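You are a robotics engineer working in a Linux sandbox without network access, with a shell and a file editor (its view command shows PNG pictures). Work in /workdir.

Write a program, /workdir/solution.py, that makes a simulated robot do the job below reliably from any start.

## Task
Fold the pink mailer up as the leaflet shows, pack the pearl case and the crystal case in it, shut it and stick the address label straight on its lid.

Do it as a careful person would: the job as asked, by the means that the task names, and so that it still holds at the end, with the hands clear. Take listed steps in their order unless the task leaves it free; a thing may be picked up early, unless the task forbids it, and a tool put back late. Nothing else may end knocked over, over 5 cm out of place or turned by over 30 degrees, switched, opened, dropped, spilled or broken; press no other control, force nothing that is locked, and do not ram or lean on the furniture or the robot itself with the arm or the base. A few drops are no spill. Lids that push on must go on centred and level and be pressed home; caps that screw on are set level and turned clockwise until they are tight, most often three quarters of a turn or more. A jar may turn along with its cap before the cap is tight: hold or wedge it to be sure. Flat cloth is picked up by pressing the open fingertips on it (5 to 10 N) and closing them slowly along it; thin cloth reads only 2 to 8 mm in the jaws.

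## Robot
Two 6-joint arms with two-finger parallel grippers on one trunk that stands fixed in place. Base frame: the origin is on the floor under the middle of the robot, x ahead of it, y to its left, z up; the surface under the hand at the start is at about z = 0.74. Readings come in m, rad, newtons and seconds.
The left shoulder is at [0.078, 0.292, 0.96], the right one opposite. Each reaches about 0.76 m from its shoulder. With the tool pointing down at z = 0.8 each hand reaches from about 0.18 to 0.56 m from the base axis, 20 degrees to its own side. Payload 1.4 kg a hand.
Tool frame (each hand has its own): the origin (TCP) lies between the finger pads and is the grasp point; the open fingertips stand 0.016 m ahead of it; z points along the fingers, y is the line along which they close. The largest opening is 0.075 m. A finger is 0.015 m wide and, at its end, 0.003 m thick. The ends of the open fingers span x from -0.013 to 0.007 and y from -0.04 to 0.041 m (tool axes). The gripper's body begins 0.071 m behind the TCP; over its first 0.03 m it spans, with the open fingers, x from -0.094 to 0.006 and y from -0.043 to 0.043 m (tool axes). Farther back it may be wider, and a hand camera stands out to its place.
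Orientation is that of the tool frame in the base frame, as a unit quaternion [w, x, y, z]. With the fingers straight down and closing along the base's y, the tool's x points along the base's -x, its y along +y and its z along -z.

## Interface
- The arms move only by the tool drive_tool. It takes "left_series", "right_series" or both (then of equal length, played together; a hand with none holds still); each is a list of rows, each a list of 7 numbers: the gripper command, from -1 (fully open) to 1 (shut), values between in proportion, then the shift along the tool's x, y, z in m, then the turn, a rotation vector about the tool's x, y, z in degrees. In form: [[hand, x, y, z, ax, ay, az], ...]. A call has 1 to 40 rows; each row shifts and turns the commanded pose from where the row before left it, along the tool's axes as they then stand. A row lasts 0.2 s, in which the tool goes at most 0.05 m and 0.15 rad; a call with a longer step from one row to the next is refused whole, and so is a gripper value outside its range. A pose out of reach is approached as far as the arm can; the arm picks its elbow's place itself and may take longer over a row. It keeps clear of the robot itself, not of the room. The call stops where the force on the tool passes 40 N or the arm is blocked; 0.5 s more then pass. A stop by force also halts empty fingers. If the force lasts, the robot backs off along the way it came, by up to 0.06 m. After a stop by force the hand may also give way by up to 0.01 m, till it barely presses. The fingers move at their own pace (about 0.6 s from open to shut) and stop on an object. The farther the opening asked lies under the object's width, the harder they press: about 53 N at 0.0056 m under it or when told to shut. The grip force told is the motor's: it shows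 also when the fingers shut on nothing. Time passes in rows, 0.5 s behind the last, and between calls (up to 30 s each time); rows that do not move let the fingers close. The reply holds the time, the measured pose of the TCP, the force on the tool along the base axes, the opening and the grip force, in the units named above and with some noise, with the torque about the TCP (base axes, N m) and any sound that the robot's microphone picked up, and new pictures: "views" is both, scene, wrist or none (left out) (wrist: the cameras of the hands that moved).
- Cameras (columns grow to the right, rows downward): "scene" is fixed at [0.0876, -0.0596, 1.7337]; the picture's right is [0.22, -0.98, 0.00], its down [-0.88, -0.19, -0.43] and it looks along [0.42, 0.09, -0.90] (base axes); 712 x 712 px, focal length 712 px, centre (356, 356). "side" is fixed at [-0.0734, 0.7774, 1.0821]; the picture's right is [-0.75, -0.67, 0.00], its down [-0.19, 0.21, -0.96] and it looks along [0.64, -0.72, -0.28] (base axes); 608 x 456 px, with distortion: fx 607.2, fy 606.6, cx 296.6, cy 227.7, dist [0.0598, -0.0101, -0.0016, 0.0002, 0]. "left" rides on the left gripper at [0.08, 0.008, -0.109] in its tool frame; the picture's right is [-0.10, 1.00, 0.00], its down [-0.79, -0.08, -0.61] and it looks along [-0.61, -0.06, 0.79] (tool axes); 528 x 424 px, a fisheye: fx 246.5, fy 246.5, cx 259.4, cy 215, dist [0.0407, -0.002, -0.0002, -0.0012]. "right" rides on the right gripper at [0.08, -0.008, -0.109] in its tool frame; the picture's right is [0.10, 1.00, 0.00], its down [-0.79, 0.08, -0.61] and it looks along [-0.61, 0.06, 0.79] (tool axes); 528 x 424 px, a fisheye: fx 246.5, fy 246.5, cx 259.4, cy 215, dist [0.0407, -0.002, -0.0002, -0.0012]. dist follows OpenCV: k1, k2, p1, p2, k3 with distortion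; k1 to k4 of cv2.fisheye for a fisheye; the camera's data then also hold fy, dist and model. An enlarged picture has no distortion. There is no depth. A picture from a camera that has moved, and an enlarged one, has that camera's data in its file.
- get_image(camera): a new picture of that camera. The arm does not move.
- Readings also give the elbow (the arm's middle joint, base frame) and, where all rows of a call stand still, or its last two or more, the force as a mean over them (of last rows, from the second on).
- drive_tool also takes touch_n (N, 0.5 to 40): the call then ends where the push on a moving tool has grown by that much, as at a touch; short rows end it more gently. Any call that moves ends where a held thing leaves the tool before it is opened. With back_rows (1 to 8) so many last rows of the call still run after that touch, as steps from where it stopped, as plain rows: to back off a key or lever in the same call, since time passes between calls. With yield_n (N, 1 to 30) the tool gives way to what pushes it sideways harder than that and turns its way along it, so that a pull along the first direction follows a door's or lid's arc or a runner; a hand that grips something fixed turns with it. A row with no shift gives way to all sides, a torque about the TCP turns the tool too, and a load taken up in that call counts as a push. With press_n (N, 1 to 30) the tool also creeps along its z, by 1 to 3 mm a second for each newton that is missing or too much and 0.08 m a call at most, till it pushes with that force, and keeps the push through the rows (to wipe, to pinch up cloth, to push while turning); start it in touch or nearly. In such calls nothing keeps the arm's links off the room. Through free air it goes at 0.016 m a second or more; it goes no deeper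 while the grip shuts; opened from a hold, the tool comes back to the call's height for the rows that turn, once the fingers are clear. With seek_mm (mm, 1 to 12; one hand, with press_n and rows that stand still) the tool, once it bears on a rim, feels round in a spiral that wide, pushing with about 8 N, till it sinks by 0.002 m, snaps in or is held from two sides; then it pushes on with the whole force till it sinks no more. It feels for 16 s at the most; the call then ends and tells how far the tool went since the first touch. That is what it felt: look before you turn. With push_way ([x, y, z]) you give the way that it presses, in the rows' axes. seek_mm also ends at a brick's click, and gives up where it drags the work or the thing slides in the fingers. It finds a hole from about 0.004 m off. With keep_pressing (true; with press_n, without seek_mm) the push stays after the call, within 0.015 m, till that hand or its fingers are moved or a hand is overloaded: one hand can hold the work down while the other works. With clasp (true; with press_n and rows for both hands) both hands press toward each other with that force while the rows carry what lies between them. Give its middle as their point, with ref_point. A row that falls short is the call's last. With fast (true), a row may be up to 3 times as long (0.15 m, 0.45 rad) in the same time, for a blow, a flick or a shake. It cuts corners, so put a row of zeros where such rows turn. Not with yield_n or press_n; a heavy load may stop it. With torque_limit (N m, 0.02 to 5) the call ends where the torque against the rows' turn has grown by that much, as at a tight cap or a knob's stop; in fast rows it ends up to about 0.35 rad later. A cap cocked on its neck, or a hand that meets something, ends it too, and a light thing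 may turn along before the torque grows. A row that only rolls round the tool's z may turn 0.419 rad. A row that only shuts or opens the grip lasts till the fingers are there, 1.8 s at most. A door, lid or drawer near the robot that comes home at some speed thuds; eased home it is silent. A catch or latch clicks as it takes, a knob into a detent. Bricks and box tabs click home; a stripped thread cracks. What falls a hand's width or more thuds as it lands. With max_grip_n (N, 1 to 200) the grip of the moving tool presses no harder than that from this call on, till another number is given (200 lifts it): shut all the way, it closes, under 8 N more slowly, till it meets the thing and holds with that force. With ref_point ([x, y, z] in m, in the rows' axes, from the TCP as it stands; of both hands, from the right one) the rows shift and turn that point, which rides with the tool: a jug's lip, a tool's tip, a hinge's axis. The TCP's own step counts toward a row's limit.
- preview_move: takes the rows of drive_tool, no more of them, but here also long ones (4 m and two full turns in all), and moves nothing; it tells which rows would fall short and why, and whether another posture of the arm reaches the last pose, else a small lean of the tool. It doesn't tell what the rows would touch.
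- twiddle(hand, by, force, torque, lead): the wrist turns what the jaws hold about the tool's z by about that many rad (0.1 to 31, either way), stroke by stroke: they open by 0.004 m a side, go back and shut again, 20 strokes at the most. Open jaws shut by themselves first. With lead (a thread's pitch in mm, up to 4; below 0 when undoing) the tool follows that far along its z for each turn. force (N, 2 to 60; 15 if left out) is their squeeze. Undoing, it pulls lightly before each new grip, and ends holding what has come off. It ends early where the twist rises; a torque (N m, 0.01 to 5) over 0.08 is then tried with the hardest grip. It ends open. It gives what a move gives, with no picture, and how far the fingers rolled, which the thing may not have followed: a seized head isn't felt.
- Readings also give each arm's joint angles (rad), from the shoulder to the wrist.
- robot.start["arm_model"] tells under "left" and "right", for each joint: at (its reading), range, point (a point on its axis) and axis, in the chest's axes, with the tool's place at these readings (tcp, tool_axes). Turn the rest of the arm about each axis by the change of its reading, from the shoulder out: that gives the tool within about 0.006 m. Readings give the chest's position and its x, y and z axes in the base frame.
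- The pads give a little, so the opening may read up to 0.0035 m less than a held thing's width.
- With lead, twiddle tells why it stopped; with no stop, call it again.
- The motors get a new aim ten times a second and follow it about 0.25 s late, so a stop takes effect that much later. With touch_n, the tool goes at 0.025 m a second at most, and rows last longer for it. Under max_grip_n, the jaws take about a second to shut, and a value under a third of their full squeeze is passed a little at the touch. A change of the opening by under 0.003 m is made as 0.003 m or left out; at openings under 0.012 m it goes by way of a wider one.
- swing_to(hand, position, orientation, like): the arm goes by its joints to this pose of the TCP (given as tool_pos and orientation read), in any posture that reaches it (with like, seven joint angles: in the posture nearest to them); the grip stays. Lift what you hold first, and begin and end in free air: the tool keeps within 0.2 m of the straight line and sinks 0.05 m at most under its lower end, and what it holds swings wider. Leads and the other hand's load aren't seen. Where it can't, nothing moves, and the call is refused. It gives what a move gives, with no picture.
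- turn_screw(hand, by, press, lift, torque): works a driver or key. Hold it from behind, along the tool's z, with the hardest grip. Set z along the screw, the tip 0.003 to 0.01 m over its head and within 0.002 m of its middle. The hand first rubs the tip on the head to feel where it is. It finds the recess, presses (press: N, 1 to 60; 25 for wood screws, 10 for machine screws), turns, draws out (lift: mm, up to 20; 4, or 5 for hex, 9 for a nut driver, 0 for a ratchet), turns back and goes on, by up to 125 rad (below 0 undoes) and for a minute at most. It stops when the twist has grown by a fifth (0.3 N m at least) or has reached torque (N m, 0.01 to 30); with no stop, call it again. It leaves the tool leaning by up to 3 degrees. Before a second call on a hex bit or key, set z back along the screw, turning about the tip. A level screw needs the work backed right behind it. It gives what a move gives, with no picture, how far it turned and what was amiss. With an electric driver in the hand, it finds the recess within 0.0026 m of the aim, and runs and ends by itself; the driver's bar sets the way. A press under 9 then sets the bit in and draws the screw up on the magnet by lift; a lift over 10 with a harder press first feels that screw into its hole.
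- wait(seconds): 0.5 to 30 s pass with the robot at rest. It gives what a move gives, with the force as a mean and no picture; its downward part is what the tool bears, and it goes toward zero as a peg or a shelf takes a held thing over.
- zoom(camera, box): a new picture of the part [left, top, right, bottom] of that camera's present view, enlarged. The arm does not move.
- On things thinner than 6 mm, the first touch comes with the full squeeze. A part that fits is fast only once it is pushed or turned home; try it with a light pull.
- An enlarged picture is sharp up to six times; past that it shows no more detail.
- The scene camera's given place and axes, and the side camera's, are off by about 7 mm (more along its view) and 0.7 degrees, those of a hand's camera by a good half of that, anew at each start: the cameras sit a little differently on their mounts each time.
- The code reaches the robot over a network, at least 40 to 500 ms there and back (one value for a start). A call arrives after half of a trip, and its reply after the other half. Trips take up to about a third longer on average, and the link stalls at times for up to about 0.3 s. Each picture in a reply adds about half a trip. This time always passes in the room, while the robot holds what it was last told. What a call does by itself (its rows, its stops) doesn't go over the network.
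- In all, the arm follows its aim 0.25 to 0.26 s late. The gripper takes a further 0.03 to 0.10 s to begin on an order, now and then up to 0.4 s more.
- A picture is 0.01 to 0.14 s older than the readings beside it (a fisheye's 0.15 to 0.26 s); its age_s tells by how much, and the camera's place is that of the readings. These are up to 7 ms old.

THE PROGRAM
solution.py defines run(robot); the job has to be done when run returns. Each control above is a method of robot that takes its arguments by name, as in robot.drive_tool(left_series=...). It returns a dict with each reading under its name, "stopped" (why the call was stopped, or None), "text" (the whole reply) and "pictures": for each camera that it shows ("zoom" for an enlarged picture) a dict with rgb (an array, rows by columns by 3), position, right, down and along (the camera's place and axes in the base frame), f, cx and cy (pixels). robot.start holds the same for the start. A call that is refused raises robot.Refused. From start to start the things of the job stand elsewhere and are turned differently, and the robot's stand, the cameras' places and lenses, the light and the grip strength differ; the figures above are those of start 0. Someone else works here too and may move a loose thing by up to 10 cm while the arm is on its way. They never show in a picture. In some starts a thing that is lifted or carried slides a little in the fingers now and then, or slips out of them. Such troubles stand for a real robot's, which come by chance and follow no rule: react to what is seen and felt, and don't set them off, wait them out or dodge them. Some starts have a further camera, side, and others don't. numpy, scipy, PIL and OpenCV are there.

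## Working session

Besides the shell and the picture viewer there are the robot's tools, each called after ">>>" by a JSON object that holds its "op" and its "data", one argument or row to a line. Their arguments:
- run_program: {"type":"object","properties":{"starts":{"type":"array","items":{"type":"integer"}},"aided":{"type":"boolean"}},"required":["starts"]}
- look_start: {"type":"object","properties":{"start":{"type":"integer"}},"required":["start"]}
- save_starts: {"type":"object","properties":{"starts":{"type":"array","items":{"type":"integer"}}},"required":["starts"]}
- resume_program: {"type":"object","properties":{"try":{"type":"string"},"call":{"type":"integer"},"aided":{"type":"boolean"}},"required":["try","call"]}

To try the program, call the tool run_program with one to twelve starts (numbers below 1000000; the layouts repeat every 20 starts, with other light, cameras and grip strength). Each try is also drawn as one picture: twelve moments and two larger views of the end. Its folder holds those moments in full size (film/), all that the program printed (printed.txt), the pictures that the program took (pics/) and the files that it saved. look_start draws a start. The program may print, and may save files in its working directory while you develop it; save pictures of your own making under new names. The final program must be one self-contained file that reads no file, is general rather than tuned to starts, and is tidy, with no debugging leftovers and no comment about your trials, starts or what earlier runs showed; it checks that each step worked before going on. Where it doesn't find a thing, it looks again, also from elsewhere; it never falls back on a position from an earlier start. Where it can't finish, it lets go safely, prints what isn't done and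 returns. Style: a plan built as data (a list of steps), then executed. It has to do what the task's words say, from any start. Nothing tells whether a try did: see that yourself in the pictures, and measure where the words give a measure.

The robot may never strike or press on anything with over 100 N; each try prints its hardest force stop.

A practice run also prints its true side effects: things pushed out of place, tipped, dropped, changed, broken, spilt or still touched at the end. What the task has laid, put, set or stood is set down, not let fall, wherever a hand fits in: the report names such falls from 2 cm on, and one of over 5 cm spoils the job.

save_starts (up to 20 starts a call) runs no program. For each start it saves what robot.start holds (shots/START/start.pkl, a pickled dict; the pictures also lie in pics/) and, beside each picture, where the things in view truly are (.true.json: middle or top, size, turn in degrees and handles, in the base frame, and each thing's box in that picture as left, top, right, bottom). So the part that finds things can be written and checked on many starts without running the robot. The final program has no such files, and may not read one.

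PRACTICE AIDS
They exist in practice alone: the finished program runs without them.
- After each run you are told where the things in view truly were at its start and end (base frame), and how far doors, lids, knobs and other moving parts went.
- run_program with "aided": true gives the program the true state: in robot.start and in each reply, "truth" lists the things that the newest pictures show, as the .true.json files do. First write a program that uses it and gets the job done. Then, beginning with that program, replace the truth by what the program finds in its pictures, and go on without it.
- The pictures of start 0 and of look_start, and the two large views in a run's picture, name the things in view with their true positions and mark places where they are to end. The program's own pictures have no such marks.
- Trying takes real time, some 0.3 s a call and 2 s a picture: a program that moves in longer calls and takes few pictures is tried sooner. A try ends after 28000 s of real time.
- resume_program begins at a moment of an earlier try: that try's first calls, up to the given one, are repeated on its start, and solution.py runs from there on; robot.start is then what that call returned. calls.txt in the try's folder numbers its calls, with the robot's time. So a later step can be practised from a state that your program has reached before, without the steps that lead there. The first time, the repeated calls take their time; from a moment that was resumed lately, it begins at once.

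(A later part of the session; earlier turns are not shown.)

```bash
cd /workdir/dev; cat a_core.py b_rig.py p_job.py y_dev.py
```

```text
"""Fold the pink mailer, pack the two cases in it, shut it and label it."""
import cv2
import numpy as np
from scipy.optimize import least_squares
from scipy.spatial.transform import Rotation

HANDS = ('left', 'right')
TABLE = 0.74
UP = np.array([0.0, 0.0, 1.0])
DOWN = np.diag([-1.0, 1.0, -1.0])
TIP = np.array([0.001, 0.0, 0.016])         # middle of the fingers' ends, tool frame
OPENING = 0.075
GIVE = (0.017, 0.04, 0.085, 0.137)          # sag of shoulder, elbow and wrist joints, rad per m of the hand's overhang


class Trouble(Exception):
    """A step that could not be done."""


# ---------------------------------------------------------------- small geometry

def rot(vector):
    return cv2.Rodrigues(np.asarray(vector, float))[0]


def rotvec(matrix):
    return Rotation.from_matrix(matrix).as_rotvec()


def turn(axis, degrees):
    return rot(np.radians(degrees) * np.asarray(axis, float))


def unit(vector):
    vector = np.asarray(vector, float)
    return vector / (np.linalg.norm(vector, axis=-1, keepdims=True) + 1e-12)


def heading(degrees):
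    return np.array([np.cos(np.radians(degrees)), np.sin(np.radians(degrees)), 0.0])


def wrap(degrees, period=360.0):
    return (degrees + period / 2) % period - period / 2


def stance(body, tilt=0.0, lean=0.0):
    """Fingers down with the gripper's body toward `body`, then its back end tilted toward `lean`."""
    return turn(heading(lean + 90), tilt) @ turn(UP, body) @ DOWN


def orthonormal(matrix):
    u, _, v = np.linalg.svd(matrix)
    return u @ v


# ---------------------------------------------------------------- arms

class Arm:
    """Closed-form kinematics of one arm, with the joint offsets found by calibration.

    A posture is (azimuth, upper arm's slope, forearm's slope, wrist's slope, side tilt, roll).
    """

    def __init__(self, model, chest):
        used = [0, 1, 3, 4, 5, 6]
        points = np.array(model['point'])[used] + chest
        axes = unit(np.array(model['axis'])[used])
        tool = orthonormal(np.array(model['tool_axes']).T)
        tcp = np.array(model['tcp']) + chest
        self.foot = np.r_[points[0, :2], points[1, 2]]
        wrist = points[5] + axes[5] * ((points[4] - points[5]) @ axes[5])
        self.lengths = np.linalg.norm(np.diff([self.foot, *points[1:4], wrist], axis=0), axis=1)
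        self.hand = tool.T @ (tcp + tool @ TIP - wrist)
        self.home = self.posture(tcp + tool @ TIP, tool)
        across = heading(np.degrees(self.home[0]) + 90)
        pitch = -np.sign(axes[1:4] @ across)
        slopes = np.diag([np.sign(axes[0, 2]), 0, 0, 0, 0, np.sign(axes[5] @ tool[:, 2])])
        slopes[1:4, 1:4] = np.tril(np.ones((3, 3))) * pitch
        tilted = turn(axes[4], 1.0) @ tool
        slopes[4, 4] = np.sign(self.posture(wrist + tilted @ self.hand, tilted)[4] - self.home[4])
        self.to_joints = np.linalg.inv(slopes)
        self.at = np.array(model['at'])[used]
        self.range = np.array(model['range'])[used]
        self.offsets, self.lean = np.zeros(6), np.eye(3)
        self.stated = self.mount = None     # the hand camera's place and axes in the tool frame: as given, as found

    def chain(self, posture):
        """Shoulder, elbow, wrist joint, wrist centre, fingertip, and the tool's axes."""
        g = np.asarray(posture, float)
        c, s = np.cos(g)[..., None], np.sin(g)[..., None]
        out = np.concatenate([c[..., 0, :], s[..., 0, :], 0 * c[..., 0, :]], -1)
        across = np.cross(UP, out)
        points = [self.foot + self.lengths[0] * out]
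        for i in (1, 2, 3):
            along = c[..., i, :] * out + s[..., i, :] * UP
            points.append(points[-1] + self.lengths[i] * along)
        z = c[..., 4, :] * along + s[..., 4, :] * across
        x0 = s[..., 3, :] * out - c[..., 3, :] * UP
        x = c[..., 5, :] * x0 + s[..., 5, :] * np.cross(z, x0)
        axes = np.stack([x, np.cross(z, x), z], -1)
        return points + [points[-1] + axes @ self.hand], axes

    def pose(self, posture):
        points, axes = self.chain(posture)
        return points[-1], axes

    def posture(self, tip, axes):
        """The posture for a fingertip pose; NaN where the arm is too short."""
        wrist = tip - axes @ self.hand - self.foot
        out = unit(wrist * [1, 1, 0])
        z = axes[..., 2]
        slope = np.arctan2(z[..., 2], (z * out).sum(-1))
        tilt = np.arcsin(np.clip((z * np.cross(UP, out)).sum(-1), -1, 1))
        x0 = np.sin(slope)[..., None] * out - np.cos(slope)[..., None] * UP
        roll = np.arctan2((axes[..., 0] * np.cross(z, x0)).sum(-1), (axes[..., 0] * x0).sum(-1))
        r0, upper, fore, link = self.lengths
        r = (wrist * out).sum(-1) - r0 - link * np.cos(slope)
        h = wrist[..., 2] - link * np.sin(slope)
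        d = np.hypot(r, h)
        with np.errstate(invalid='ignore'):
            first = np.arctan2(h, r) + np.arccos((upper ** 2 + d ** 2 - fore ** 2) / (2 * upper * d))
            second = np.arctan2(h, r) - np.arccos((fore ** 2 + d ** 2 - upper ** 2) / (2 * fore * d))
        return np.stack([np.arctan2(out[..., 1], out[..., 0]), first, second, slope, tilt, roll], -1)

    def margin(self, tip, axes):
        """How far (rad) the joints are from their ends at this true pose; negative if out of reach."""
        joints = self.at + (self.read_at(tip, axes) - self.home) @ self.to_joints.T
        room = np.minimum(joints - self.range[:, 0], self.range[:, 1] - joints)
        return np.nan_to_num(room, nan=-1.0).min(-1)

    def error(self, posture):
        """How far the true posture is from the one read: the offsets, and the sag under the hand's weight."""
        points, axes = self.chain(posture)
        centre = points[-1] + axes @ [-0.01, 0, -0.11]
        out = unit((points[0] - self.foot) * [1, 1, 0])
        pitch = np.cumsum([-give * ((centre - points[i]) * out).sum(-1) for i, give in enumerate(GIVE[:3])], 0)
        side = GIVE[3] * np.cross(centre - points[3], -UP) * np.cross(unit(points[3] - points[2]), np.cross(UP, out))
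        return self.offsets + np.stack([0 * pitch[0], *pitch, side.sum(-1), 0 * pitch[0]], -1)

    def pose_at(self, posture):
        """The true fingertip pose when this posture is read."""
        tip, axes = self.pose(posture + self.error(posture))
        return self.foot + (tip - self.foot) @ self.lean.T, self.lean @ axes

    def read_at(self, tip, axes):
        """The posture that is read at this true fingertip pose."""
        posture = self.posture(self.foot + (tip - self.foot) @ self.lean, self.lean.T @ axes)
        return posture - self.error(posture - self.error(posture))

    def true(self, tip, axes):
        return self.pose_at(self.posture(tip, axes))

    def nominal(self, tip, axes):
        return self.pose(self.read_at(tip, axes))

    def tool_under(self, view):
        """The fingertip pose that was read when this hand's camera took the view."""
        axes = view.axes @ self.stated[1].T
        return view.position - axes @ self.stated[0], axes

    def correct(self, view):
        """Put this hand's view where the camera truly was."""
        tip, axes = self.true(*self.tool_under(view))
        view.position, view.axes = tip + axes @ self.mount[0], axes @ self.mount[1]
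        return view


# ---------------------------------------------------------------- cameras

class View:
    """A picture with its camera's pose and lens."""

    def __init__(self, picture):
        self.rgb = picture['rgb']
        self.position = np.array(picture['position'], float)
        self.axes = orthonormal(np.array([picture['right'], picture['down'], picture['along']], float).T)
        self.focal = np.array([picture['f'], picture.get('fy', picture['f'])], float)
        self.centre = np.array([picture['cx'], picture['cy']], float)
        self.model = picture.get('model')
        self.dist = picture.get('dist')

    def lens(self, local):
        """Pixels of points that are given in the camera's frame."""
        if self.model == 'fisheye':
            radius = np.hypot(local[..., 0], local[..., 1])
            angle = np.arctan2(radius, local[..., 2])
            bent = angle * (1 + sum(k * angle ** (2 * i + 2) for i, k in enumerate(self.dist)))
            flat = local[..., :2] * (bent / np.maximum(radius, 1e-9))[..., None]
        else:
            flat = local[..., :2] / np.maximum(local[..., 2:], 1e-3)
            if self.model:
                k1, k2, p1, p2, k3 = self.dist
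                a, b = flat[..., 0], flat[..., 1]
                r2 = np.minimum(a * a + b * b, 1.5)
                gain = 1 + k1 * r2 + k2 * r2 ** 2 + k3 * r2 ** 3
                flat = np.stack([a * gain + 2 * p1 * a * b + p2 * (r2 + 2 * a * a),
                                 b * gain + p1 * (r2 + 2 * b * b) + 2 * p2 * a * b], -1)
        return flat * self.focal + self.centre

    def project(self, points):
        return self.lens((np.asarray(points) - self.position) @ self.axes)

    def sample(self, image, pixels):
        flat = np.clip(pixels - 0.5, -9, 9999).astype(np.float32)
        return cv2.remap(image, flat[..., 0], flat[..., 1], cv2.INTER_LINEAR, borderValue=0)

    def inside(self, pixels, border=4):
        size = np.array(self.rgb.shape[1::-1])
        return ((pixels > border) & (pixels < size - border)).all(-1)

    def plan(self, centre, half, pixel, height):
        """The picture as seen from straight above on a level plane; rows go along x, columns along y."""
        steps = np.arange(-half, half + pixel / 2, pixel)
        grid = np.stack(np.broadcast_arrays(centre[0] + steps[:, None], centre[1] + steps[None], height), -1)
        return self.sample(self.rgb, self.project(grid)), grid


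# ---------------------------------------------------------------- moving the arms

class Rig:
    """Moves the fingertips through true poses and keeps track of the commands."""

    def __init__(self, robot):
        self.robot = robot
        self.reading = {}
        self.note(robot.start)
        chest = np.array([0.0, 0.0, robot.start['chest position'][2]])
        self.arms = {h: Arm(robot.start['arm_model'][h], chest) for h in HANDS}
        self.command = {h: self.read(h) for h in HANDS}
        self.gap = {h: self.reading[h + '_finger_gap'] for h in HANDS}
        for h, arm in self.arms.items():
            view, (tip, axes) = View(robot.start['pictures'][h]), self.read(h)
            arm.stated = arm.mount = (axes.T @ (view.position - tip), axes.T @ view.axes)

    def note(self, reply):
        self.reading.update({k: v for k, v in reply.items() if k != 'pictures'})
        return reply

    def read(self, hand):
        w, x, y, z = self.reading[hand + '_orientation']
        axes = Rotation.from_quat([x, y, z, w]).as_matrix()
        return np.array(self.reading[hand + '_tool_pos']) + axes @ TIP, axes

    def where(self, hand):
        return self.arms[hand].true(*self.read(hand))

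    def aim(self, hand):
        return self.arms[hand].true(*self.command[hand])

    def force(self, hand):
        return np.array(self.reading[hand + '_ft_force'])

    def sweep(self, frames, step, swing):
        """One pose and opening a row for each hand that the frames name."""
        hands = [h for h in HANDS if any(h in frame for frame in frames)]
        now = {h: (*self.aim(h), self.gap[h]) for h in hands}
        tracks = {h: [] for h in hands}
        for frame in frames:
            legs = {}
            for h in hands:
                goal = tuple(frame.get(h, ())) + (None,) * 3
                goal = tuple(old if new is None else new for old, new in zip(now[h], goal))
                legs[h] = (np.asarray(goal[0], float) - now[h][0], rotvec(goal[1] @ now[h][1].T), goal)
            count = max([frame.get('rows', 1)] + [
                int(np.ceil(max(np.linalg.norm(shift) / frame.get('step', step), np.linalg.norm(spin) / swing) - 1e-6))
                for shift, spin, _ in legs.values()])
            for h, (shift, spin, goal) in legs.items():
                tracks[h] += [(now[h][0] + shift * i / count, rot(spin * i / count) @ now[h][1], goal[2])
                              for i in range(1, count + 1)]
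                now[h] = tracks[h][-1]
        return tracks

    def play(self, frames, step=0.03, swing=0.12, rest=0, **options):
        """Run key frames, each {hand: (tip, axes, opening)}; what is None or left out stays as it is."""
        tracks = self.sweep(list(frames) + ([{'rows': rest}] if rest else []), step, swing)
        for h, track in tracks.items():
            if self.arms[h].margin(np.array([t[0] for t in track]), np.array([t[1] for t in track])).min() < 0.004:
                raise Trouble(f'a pose lies out of the {h} arm\'s reach')
        for first in range(0, len(next(iter(tracks.values()))), 40):
            series = {h + '_series': self.rows(h, track[first:first + 40]) for h, track in tracks.items()}
            reply = self.note(self.robot.drive_tool(**series, **options))
            short = 'approached as far as' in reply['text']
            for h in tracks:
                if reply['stopped'] or h + ' hand out of reach' in reply['text']:
                    self.command[h] = self.read(h)
            if reply['stopped'] or short:
                return reply['stopped'] or 'fell short'
        return None

    def arc(self, hand, tip, axes, start=None):
        """Poses on the way to a pose when all joints turn evenly."""
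        arm = self.arms[hand]
        begin, end = arm.posture(*(start or self.aim(hand))), arm.posture(np.asarray(tip, float), axes)
        if np.isnan(end).any():
            raise Trouble(f'a pose lies out of the {hand} arm\'s reach')
        count = int(np.abs(end - begin).max() / 0.09) + 1
        return list(zip(*arm.pose(begin + np.linspace(0, 1, count + 1)[1:, None] * (end - begin))))

    def travel(self, goals, rest=0):
        """Swing hands through free air to their goals, each (tip, axes) or (tip, axes, opening)."""
        ways = {h: [pose + tuple(goal[2:]) for pose in self.arc(h, *goal[:2])] for h, goal in goals.items()}
        frames = [{h: way[i] for h, way in ways.items() if i < len(way)} for i in range(max(map(len, ways.values())))]
        stop = self.play(frames, step=0.045, swing=0.145, rest=rest)
        if stop:
            raise Trouble(f'a hand was held up on its way: {stop}')

    def rows(self, hand, track):
        rows = []
        for tip, axes, gap in track:
            tip, axes = self.arms[hand].nominal(tip, axes)
            old_tip, old_axes = self.command[hand]
            shift = old_axes.T @ (tip - axes @ TIP - old_tip + old_axes @ TIP)
            grip = np.clip(1 - 2 * gap / OPENING, -1, 1)
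            rows.append([float(v) for v in (grip, *shift, *np.degrees(rotvec(old_axes.T @ axes)))])
            self.command[hand], self.gap[hand] = (tip, axes), gap
        return rows

    def picture(self, camera):
        return View(self.robot.get_image(camera=camera)['pictures'][camera])

    def enlarge(self, camera, pixel, half):
        box = [int(round(v)) for v in (*(pixel - half), *(pixel + half))]
        return View(self.robot.zoom(camera=camera, box=box)['pictures']['zoom'])


# ---------------------------------------------------------------- the job

class Job:
    """What is known about the robot and the things."""

    def __init__(self, robot):
        self.rig = Rig(robot)
        self.fixed = {name: None for name in robot.start['pictures'] if name not in HANDS}
        self.pose = None

    def at(self, x, y, z=0.0):
        """A point given in mm in the mailer's frame."""
        origin, axes = placed(self.pose)
        return origin + axes @ np.array([x, y, z]) / 1000

    def stance(self, body, tilt=0.0, lean=0.0):
        """A stance whose directions are counted from the mailer's y, toward its left."""
        return stance(self.pose[2] + 90 + body, tilt, self.pose[2] + 90 + lean)

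# ================================================================ dev harness
import pickle, os, traceback, sys, base64, zlib
np.set_printoptions(precision=4,suppress=True,linewidth=220)
_LOG=[None]; _P=[None]
def log(*a):
    if _LOG[0] is None: _LOG[0]=open('log.txt','a')
    print(f'[{_P[0].n if _P[0] else 0}]',*a,file=_LOG[0],flush=True)
class Proxy:
    def __init__(s,r,n=0): s.r=r; s.n=n; s.start=r.start; s.Refused=r.Refused; s.T={}; s.last=r.start; s.eat(r.start)
    def eat(s,rep):
        s.T={t['name'].replace('pink mailer ',''):t for t in rep.get('truth',[])}; s.last=rep
    def __getattr__(s,k):
        f=getattr(s.r,k)
        def g(**kw):
            s.n+=1; rep=f(**kw); s.eat(rep)
            extra=[l for l in rep['text'].split('\n') if l and not l.startswith(('left_','right_','time','chest','left joints','right joints'))]
            if k=='drive_tool' and (extra or rep['stopped']): log('  !!',extra,rep['stopped'])
            return rep
        return g
def short(n): return ''.join(w[0] for w in n.split())
def truth(tag=''):
    T=_P[0].T; m=T.get('pink mailer')
    log('   T',tag,m and (m['centre'],m['yaw'],m['tilt']),' '.join(f"{short(n)}={t['now']:.0f}" for n,t in sorted(T.items()) if 'now' in t and abs(t['now'])>0.5))
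def state(job,hand,tag=''):
    o,a=placed(job.pose); p,R=job.rig.where(hand); c,_=job.rig.aim(hand)
    log('   S',tag,hand,'at',np.round(a.T@(p-o)*1000,1),'aim',np.round(a.T@(c-o)*1000,1),'F',np.round(a.T@job.rig.force(hand),1),'gap',job.rig.reading[hand+'_finger_gap'])
def peek(job,point=(0,0,30),half=0.13,cam='side'):
    o,a=placed(job.pose); P=o+a@np.array(point)/1000; v=job.dev_cams[cam]
    return job.rig.enlarge(cam,v.project(P),half*v.focal[0]/np.linalg.norm(P-v.position))
def dump(job,i):
    r=job.rig.robot; job.rig.robot=None
    pickle.dump((job.__dict__|{'rig':job.rig.__dict__|{'arms':{h:a.__dict__ for h,a in job.rig.arms.items()}},'dev_cams':{k:v.__dict__|{'rgb':v.rgb[:1,:1]} for k,v in job.dev_cams.items()}},i,r.n),open(f'ck_{i:02d}.pkl','wb')); job.rig.robot=r
def make(cls,d): o=cls.__new__(cls); o.__dict__.update(d); return o
REC=[]
_play=Rig.play
def _rec(s,*a,**k):
    r=_play(s,*a,**k)
    for h in HANDS: REC.append((h,s.arms[h].posture(*s.command[h]),s.arms[h].posture(*s.read(h)),s.force(h),s.reading[h+'_wrist_torque']))
    return r
Rig.play=_rec
def run(robot):
    first=0
    if RESUME:
        d,first,n=pickle.loads(zlib.decompress(base64.b64decode(RESUME))); _P[0]=robot=Proxy(robot,n)
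        job=make(Job,d); job.rig=make(Rig,d['rig']); job.rig.arms={h:make(Arm,a) for h,a in d['rig']['arms'].items()}; job.rig.robot=robot
        job.dev_cams={k:make(View,v) for k,v in d['dev_cams'].items()}
    else:
        _P[0]=robot=Proxy(robot); job=Job(robot); job.dev_cams={k:View(p) for k,p in robot.start['pictures'].items()}
    try:
        for i,(name,fn,*args) in enumerate(PLAN):
            if i<first: continue
            if i>=STOP: break
            log('=== step',i,name); fn(job,*args); truth('end'); dump(job,i+1)
    except Exception:
        log(traceback.format_exc()); print(traceback.format_exc()[-100:])
    pickle.dump(REC,open('rec.pkl','wb'))
```

```bash
cd /workdir/dev; cat c_flat.py d_cal.py x4.py; ls ../runs | tail -30; ls ../view
```

```text
# ---------------------------------------------------------------- the flat blank in pictures

def mirrored(half):
    return np.array(half + [(-x, y) for x, y in half[::-1] if x]) / 1000


EAR = [(89.4, 54.7), (133, 54.7), (137, 58.7), (137, 88.8), (112.3, 103), (89.4, 104.7)]
WING = [(82.4, 108), (90, 109.5), (98, 113.5), (104.5, 119), (115, 131), (127.7, 151), (127.7, 185.3), (82.4, 201)]
TUCK = [(77.5, 207), (77.5, 233), (75.5, 241.5), (70.5, 249), (63.5, 253.3), (55.5, 254.7)]
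NOTCH = [(0, -95.3), (5.5, -96.8), (9.5, -100.8), (11, -106.3)]
OUTLINE = mirrored(
    NOTCH + [(89.4, -106.3)] + [(x, -y) for x, y in EAR[:0:-1]]
    + [(92, -54.7), (92, -53), (146.7, -53), (146.7, -49.7), (204.7, -46.6), (204.7, -37.5), (207, -36),
       (207, 36), (204.7, 37.5), (204.7, 46.6), (146.7, 49.7), (146.7, 53), (92, 53), (92, 54.7)]
    + EAR[1:] + [(89.4, 106.3), (82.4, 106.3)] + WING + [(82.4, 207)] + TUCK)
SLOTS = [np.array([(x + a, y + b) for a, b in ((-2.1, -11), (-2.1, 11), (2.1, 11), (2.1, -11))]) / 1000
         for x in (-86.3, 86.3) for y in (-27.3, 27.3)]
CARD = 0.0016


def edge_points(polygons, step=0.004):
    """Points along the edges of level polygons, and the edges' directions."""
    points, directions = [], []
    for polygon in polygons:
        for a, b in zip(polygon, np.roll(polygon, -1, 0)):
            length = np.linalg.norm(b - a)
            if length > 0.007:
                along = np.arange(0.002, length - 0.0015, step)
                along += (length - along[-1] - along[0]) / 2
                points += list(a + along[:, None] * (b - a) / length)
                directions += [(b - a) / length] * len(along)
    return np.c_[points, np.zeros(len(points))], np.c_[directions, np.zeros(len(points))]


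def blank_edges():
    points, directions = edge_points([OUTLINE] + SLOTS)
    x, y = np.abs(points[:, 0]), np.abs(points[:, 1])
    clear = (x < 0.206) & ~((np.abs(y - 0.054) < 0.0015) & (x < 0.137))
    return points[clear] + CARD * UP, directions[clear]


def placed(pose):
    """Origin and axes of something that lies on the table at (x, y, turn in degrees)."""
    return np.array([pose[0], pose[1], TABLE]), turn(UP, pose[2])


def pinkness(rgb):
    """1 on the mailer's card and 0 elsewhere, whatever the light."""
    smooth = cv2.GaussianBlur(rgb.astype(np.float32), (0, 0), 0.7)
    red, green, blue = np.moveaxis(smooth, -1, 0)
    tint = (red + blue - 2 * green) / (red + green + blue + 120)
    card = tint[(red > 110) & (tint > 0.05)]
    level = 0.5 * np.median(card) if card.size > 100 else 0.05
    return np.clip(tint / level - 0.5, 0, 1) * np.clip((red - 55) / 40, 0, 1), smooth


def find_blank(view):
    """The pose of the flat blank that best covers the pink in the picture, and the share that is seen."""
    pixel = 0.005
    plan, grid = view.plan((0.35, 0.0), 0.55, pixel, TABLE)
    pink, smooth = pinkness(plan)
    wood = (smooth[..., 0] > 1.2 * smooth[..., 1]) & (smooth[..., 2] < 0.85 * smooth[..., 1])
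    score = (pink - 0.15 - wood * (1 - pink)).astype(np.float32)
    best = (-np.inf,)
    for angle in range(-180, 180, 3):
        shape = np.zeros((111, 111), np.float32)
        corners = OUTLINE @ turn(UP, angle)[:2, :2].T / pixel + 55
        cv2.fillPoly(shape, [np.round(corners[:, ::-1] * 16).astype(np.int32)], 1.0, cv2.LINE_8, 4)
        _, top, _, (column, row) = cv2.minMaxLoc(cv2.matchTemplate(score, shape, cv2.TM_CCORR))
        best = max(best, (top / shape.sum(), *grid[row + 55, column + 55, :2], angle))
    return np.array(best[1:]), best[0]


def fit_to_blank(view, pose, reaches=(30, 20, 12, 8, 5, 3, 3, 2)):
    """Shift and turn the view's camera till the flat blank's edges fit. Returns how many edge points do."""
    origin, axes = placed(pose)
    points, directions = blank_edges()
    points, directions = origin + points @ axes.T, directions @ axes.T
    pink, smooth = pinkness(view.rgb)
    light = 0.4 * smooth[..., 0] + 0.6 * smooth[..., 2]
    dark = (smooth[..., 0] < 60).astype(np.float32)
    pivot = view.position + view.axes[:, 2] * (view.position[2] - TABLE) * 0.8
    for reach in reaches:
        pixels = view.project(points)
        tangent = unit(view.project(points + 0.001 * directions) - pixels)
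        normal = np.c_[-tangent[:, 1], tangent[:, 0]]
        stride = max(0.25, reach / 20)
        k = int(round(max(1.0, reach / 8) / stride))
        offsets = np.arange(-int(reach / stride) - 2 * k, int(reach / stride) + 2 * k + 1) * stride
        lines = pixels[:, None] + offsets[:, None] * normal[:, None]
        p, b, d = (view.sample(image, lines) for image in (pink, light, dark))
        offsets = offsets[2 * k:-2 * k]
        step = (p[:, :-4 * k] + p[:, k:-3 * k] - p[:, 3 * k:-k] - p[:, 4 * k:]) / 2
        if reach <= 5:
            merit = (b[:, k:-3 * k] - b[:, 3 * k:-k]) / (b[:, :-4 * k] + 20) * (step > 0.25) / 0.08
        else:
            merit = step * (1 - np.maximum(d[:, 4 * k:], d[:, 3 * k:-k])) * (1 - 0.3 * np.abs(offsets) / reach) / 0.4
        miss, good = peaks(merit, offsets)
        good &= view.inside(pixels) & ((points - view.position) @ view.axes[:, 2] > 0.02)
        if good.sum() < 15:
            return 0
        slopes = []
        for nudge in np.eye(6) * 1e-4:
            moved = (points[good] - pivot - nudge[:3]) @ rot(nudge[3:]) + pivot
            slopes.append(((view.project(moved) - pixels[good]) * normal[good]).sum(1) / 1e-4)
        prior = np.diag([2500.0] * 3 + [100.0] * 3) * (10 if reach > 8 else 1)
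        change, left = robust_step(np.array(slopes).T, miss[good], max(0.35, reach / 6), prior)
        view.position = pivot + rot(change[3:]) @ (view.position - pivot) + change[:3]
        view.axes = rot(change[3:]) @ view.axes
        pivot = pivot + change[:3]
    return int((np.abs(left) < 0.7).sum())


def peaks(merit, offsets):
    """Where each row of merits is highest, and whether that is a true peak above 1."""
    top = merit.argmax(1)
    inner = np.clip(top, 1, merit.shape[1] - 2)
    a, b, c = (merit[np.arange(len(top)), inner + i] for i in (-1, 0, 1))
    fine = np.clip(0.5 * (a - c) / (a - 2 * b + c - 1e-9), -1, 1)
    return offsets[inner] + fine * (offsets[1] - offsets[0]), (b > 1) & (top == inner)


def robust_step(slopes, miss, scale, prior, pull=0.0):
    change = np.zeros(slopes.shape[1])
    for widen in (3, 3, 2, 1, 1, 1, 1):
        weight = 1 / (1 + ((miss - slopes @ change) / (scale * widen)) ** 2) ** 2 / scale ** 2
        change = np.linalg.solve(slopes.T @ (slopes * weight[:, None]) + prior, slopes.T @ (weight * miss) + pull)
    return change, miss - slopes @ change


# ---------------------------------------------------------------- calibration on the blank

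SIGN = {'left': 1, 'right': -1}
TRUNK_PITCH = -0.019
NAIL = np.array([0.006, 0.0016, -0.0003])   # the fingertip's corner that a hand camera sees, from TIP
SURVEY = [  # ahead, toward the hand's own side, height, body, tilt, lean
    (0.00, 0.08, 0.10, 0, 0, 0), (0.04, 0.00, 0.09, 45, 25, 90), (0.06, -0.10, 0.09, 10, 30, 150),
    (-0.05, -0.08, 0.10, -50, 20, 60), (0.07, 0.03, 0.09, -80, 30, 180), (0.04, 0.10, 0.11, -20, 20, -140),
    (0.00, 0.10, 0.09, 40, 15, -70)]


def park(hand):
    return np.array([0.30, SIGN[hand] * 0.43, 0.95]), DOWN


def nail_pixel(view):
    """Where the dark finger that enters an enlarged picture from below ends."""
    red = cv2.GaussianBlur(view.rgb[..., 0], (0, 0), 1.5)
    height, width = red.shape
    ground = np.median(red[:height // 4])
    finger = np.percentile(red[-height // 8:], 10)
    _, labels = cv2.connectedComponents((red < (ground + finger) / 2).astype(np.uint8))
    found = np.bincount(labels[-1], minlength=2)[1:]
    if not found.any() or np.percentile(red[:height // 3], 2) < 1.4 * finger + 15:
        return None
    rows, columns = np.nonzero(labels == found.argmax() + 1)
    top = rows.min()
    end = columns[rows == top + int(view.focal[0] * 0.005)]
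    if top < 5 or not 0.008 < (np.ptp(end) + 1) / view.focal[0] < 0.045:
        return None
    return np.array([end.mean() + 0.5, top])


def sight_nails(rig, hand, view):
    """Rays from the hand's camera to the corners of its fingertips: (point in the tool frame, ray)."""
    tip, axes = rig.read(hand)
    gap = rig.reading[hand + '_finger_gap']
    rays = []
    for side in ((-1, 1) if gap > 0.01 else (0,)):
        corner = NAIL * [1, side, 1] + [0, side * gap / 2, 0]
        close = rig.enlarge(hand, view.project(tip + axes @ (corner - [0, 0, 0.002])), 24)
        pixel = nail_pixel(close)
        if pixel is not None:
            rays.append((corner, unit(np.r_[(pixel - close.centre) / close.focal, 1])))
    return rays


def sight_blank(rig, hand, view, pose):
    """The arm's posture as read, and its camera's pose in the blank's frame as seen."""
    arm = rig.arms[hand]
    posture = arm.posture(*arm.tool_under(view))
    arm.correct(view)
    if fit_to_blank(view, pose) < 70:
        return None
    origin, axes = placed(pose)
    return hand, posture, axes.T @ (view.position - origin), axes.T @ view.axes


def solve_calibration(rig, sights, nails, pose):
    """Fit the arms' errors, the cameras' mounts and the blank's pose to the sights. Returns the pose and each misfit."""
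    columns = {h: [np.array(c) for c in zip(*(sight[1:] for sight in sights if sight[0] == h))] for h in HANDS}
    spread = np.r_[np.tile([0.03, 0.015, 0.02, 0.05, 0.04, 0.07] + [0.004] * 3 + [0.005] * 3 + [0.004, 0.006], 2),
                   0.02, 0.02, 0.03]

    def unpack(x):
        for i, hand in enumerate(HANDS):
            arm, own = rig.arms[hand], x[14 * i:14 * i + 14]
            arm.offsets, arm.lean = own[:6], rot([own[12], own[13] + TRUNK_PITCH, 0])
            arm.mount = (arm.stated[0] + own[6:9], rot(own[9:12]) @ arm.stated[1])
        return pose + x[28:] * [1, 1, 57.3]

    def misfit(x):
        origin, axes = placed(unpack(x))
        errors, rays = [], []
        for hand, (postures, positions, cameras) in columns.items():
            arm = rig.arms[hand]
            tips, tools = arm.pose_at(postures)
            seen = axes @ cameras @ arm.mount[1].T
            errors.append(np.c_[(origin + positions @ axes.T - seen @ arm.mount[0] - tips) / 0.0007,
                                rotvec(seen @ tools.transpose(0, 2, 1)) / 0.002])
            rays += [(unit((corner - arm.mount[0]) @ arm.mount[1]) - ray) / 0.0015 for corner, ray in nails[hand]]
        return np.concatenate([np.vstack(errors).ravel(), *rays, x / spread])

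    fit = least_squares(misfit, np.zeros(31), loss='soft_l1', f_scale=1.5, x_scale=0.01)
    return unpack(fit.x), np.linalg.norm(fit.fun[:6 * len(sights)].reshape(-1, 6)[:, :3], axis=1) * 0.0007


def calibrate(job):
    """Show the blank to both hand cameras from several postures and learn how far the readings are off."""
    rig = job.rig
    rig.travel({h: (*park(h), OPENING) for h in HANDS})
    for _ in range(3):
        pose, share = find_blank(rig.picture('scene'))
        if share < 0.3:
            continue
        middle = np.clip(pose[:2] + 0.05 * heading(pose[2] + 90)[:2], [0.33, -0.05], [0.38, 0.05])
        sights, nails = [], {h: [] for h in HANDS}
        for hand in HANDS:
            side = SIGN[hand]
            for i, (ahead, aside, height, body, tilt, lean) in enumerate(SURVEY):
                tip = np.array([middle[0] + ahead, middle[1] + side * aside, TABLE + height])
                rig.travel({hand: (tip, stance(side * body, tilt, side * lean), OPENING * (i != 1))}, rest=3)
                view = rig.picture(hand)
                if len(nails[hand]) < 5:
                    nails[hand] += sight_nails(rig, hand, view)
                sights.append(sight_blank(rig, hand, view, pose))
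            rig.travel({hand: park(hand)})
        sights = [sight for sight in sights if sight]
        if min(sum(sight[0] == h for sight in sights) for h in HANDS) < 5:
            continue
        job.pose, misfit = solve_calibration(rig, sights, nails, pose)
        log('calibration', job.pose, np.round(misfit * 1000, 1), [len(nails[h]) for h in HANDS],
            [(np.degrees(a.offsets).round(1), ((a.mount[0] - a.stated[0]) * 1000).round(1)) for a in rig.arms.values()])
        if np.sort(misfit)[-2] < 0.003 and all(fix_camera(job, name) or name != 'scene' for name in job.fixed):
            return
    raise Trouble('the flat mailer was not found')


def fix_camera(job, name):
    """Find a fixed camera's true pose from where it shows the blank."""
    view = job.rig.picture(name)
    if name == 'scene':
        view = job.rig.enlarge(name, view.project(placed(job.pose)[0] + 0.07 * heading(job.pose[2] + 90)),
                               0.25 * view.focal[0] / np.linalg.norm(view.position - placed(job.pose)[0]))
    stated = view.position
    count = fit_to_blank(view, job.pose, (45, 30, 20, 12, 8, 5, 3, 3, 2))
    log('camera', name, count, view.position - stated)
    job.fixed[name] = (view.position, view.axes) if count > 90 and np.linalg.norm(view.position - stated) < 0.06 else None
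    return job.fixed[name] is not None
def st(job,h,tag):
    o,a=placed(job.pose); p,Q=job.rig.where(h); gap=job.rig.reading[h+'_finger_gap']; s=np.sign(Q[:,1]@a[:,1]); T=_P[0].T
    log('   S',tag,'rear',np.round(a.T@(p-s*Q[:,1]*gap/2-o)*1000,1),'front',np.round(a.T@(p+s*Q[:,1]*gap/2-o)*1000,1),'F',np.round(a.T@job.rig.force(h),1),'Tx',round(a[:,0]@job.rig.reading[h+'_wrist_torque'],2),'grip',job.rig.reading[h+'_grasp_force'],T['front wall']['now'],T['pink mailer']['centre'],T['pink mailer']['tilt'])
def flip(job,grip,depth,angles):
    rig=job.rig; h='left'; x=-40; gap=0.072
    R=job.stance(-90,1.3,180); c=job.at(x,-74,0.8)
    rig.travel({h:(c+0.04*UP,R,gap)})
    rig.play([{h:(c+0.004*UP,)}],rest=2); st(job,h,'above')
    rig.play([{h:(c-depth*UP,),'step':0.004}],rest=2); st(job,h,'down')
    rig.play([{h:(None,None,0.04)}],rest=6,max_grip_n=grip); st(job,h,'shut')
    P=job.at(x,-40,1.6); X=placed(job.pose)[1][:,0]
    for a in angles:
        Q=turn(X,-a); rig.play([{h:(P+Q@(c-P)-(depth+a*0.00012)*UP,Q@R)}],swing=0.04,rest=1,max_grip_n=grip); st(job,h,a)
    rig.play([{h:(None,None,0.075)}],rest=3); st(job,h,'open')
    rig.play([{h:(rig.aim(h)[0]+0.06*UP,)}],rest=2); st(job,h,'up')
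def OFF(job):
    y=job.stance(-90,24,180)[:,1]; return y*np.sign(y[2])*0.0375
def pin(job):
    rig=job.rig; R=job.stance(90,30,-90)
    m=_P[0].T['pink mailer']; job.pose=np.array([*m['centre'][:2],m['yaw']])
    rig.travel({'left':(job.at(-60,-112,45)+OFF(job),job.stance(-90,24,180),0.075)})
    rig.travel({'right':(job.at(75,45,50),R,0.06)})
    rig.play([{'right':(job.at(75,45,8),)},{'right':(job.at(75,45,4)+0.012*job.stance(90,8,-90)[:,2],),'step':0.004}],rest=2); state(job,'right')
def push(job):
    rig=job.rig; h='left'; x=-60; A=lambda *p: job.at(*p)+OFF(job)
    R=job.stance(-90,24,180)
    rig.play([{h:(A(x,-112,10),R)},{h:(A(x,-110,2.2),)}],rest=2); st(job,h,'down')
    rig.play([{h:(A(x,-96,2.5),),'step':0.004}],rest=2); st(job,h,'in')
    rig.play([{h:(A(x,-88,9),),'step':0.004}],rest=2); st(job,h,'up')
    prev=(-88,9)
    for goal in ((-80,12),(-70,15),(-60,20),(-50,30),(-40,36),(-30,34),(-22,26)):
        rig.play([{h:(A(x,*goal),),'step':0.008}],rest=2); st(job,h,goal)
        rig.play([{h:(A(x,goal[0]-22,goal[1]+2),),'step':0.008}],rest=2); st(job,h,'  back')
    rig.robot.wait(seconds=20); st(job,h,'  20 s')
    peek(job)
PLAN=[('cal',calibrate),('flip',flip,13,0.013,(10,20,26)),('pin',pin),('push',push)]
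002_start0
003_start0
004_start0
005_start0
006_start0
007_start14
007_start15
007_start16
008_start14
009_start15
010_start15
011_start14
011_start15
011_start16
011_start35
012_start15
013_start15
014_start15
015_start15
016_start15
017_start15
018_start15
019_start15
020_start15
021_start15
022_start15
023_start15
024_start15
025_start15
blank.png
leaf.png
leaf2.png
m.png
sc0.png
sc12.png
sc16.png
sc4.png
sc8.png
```

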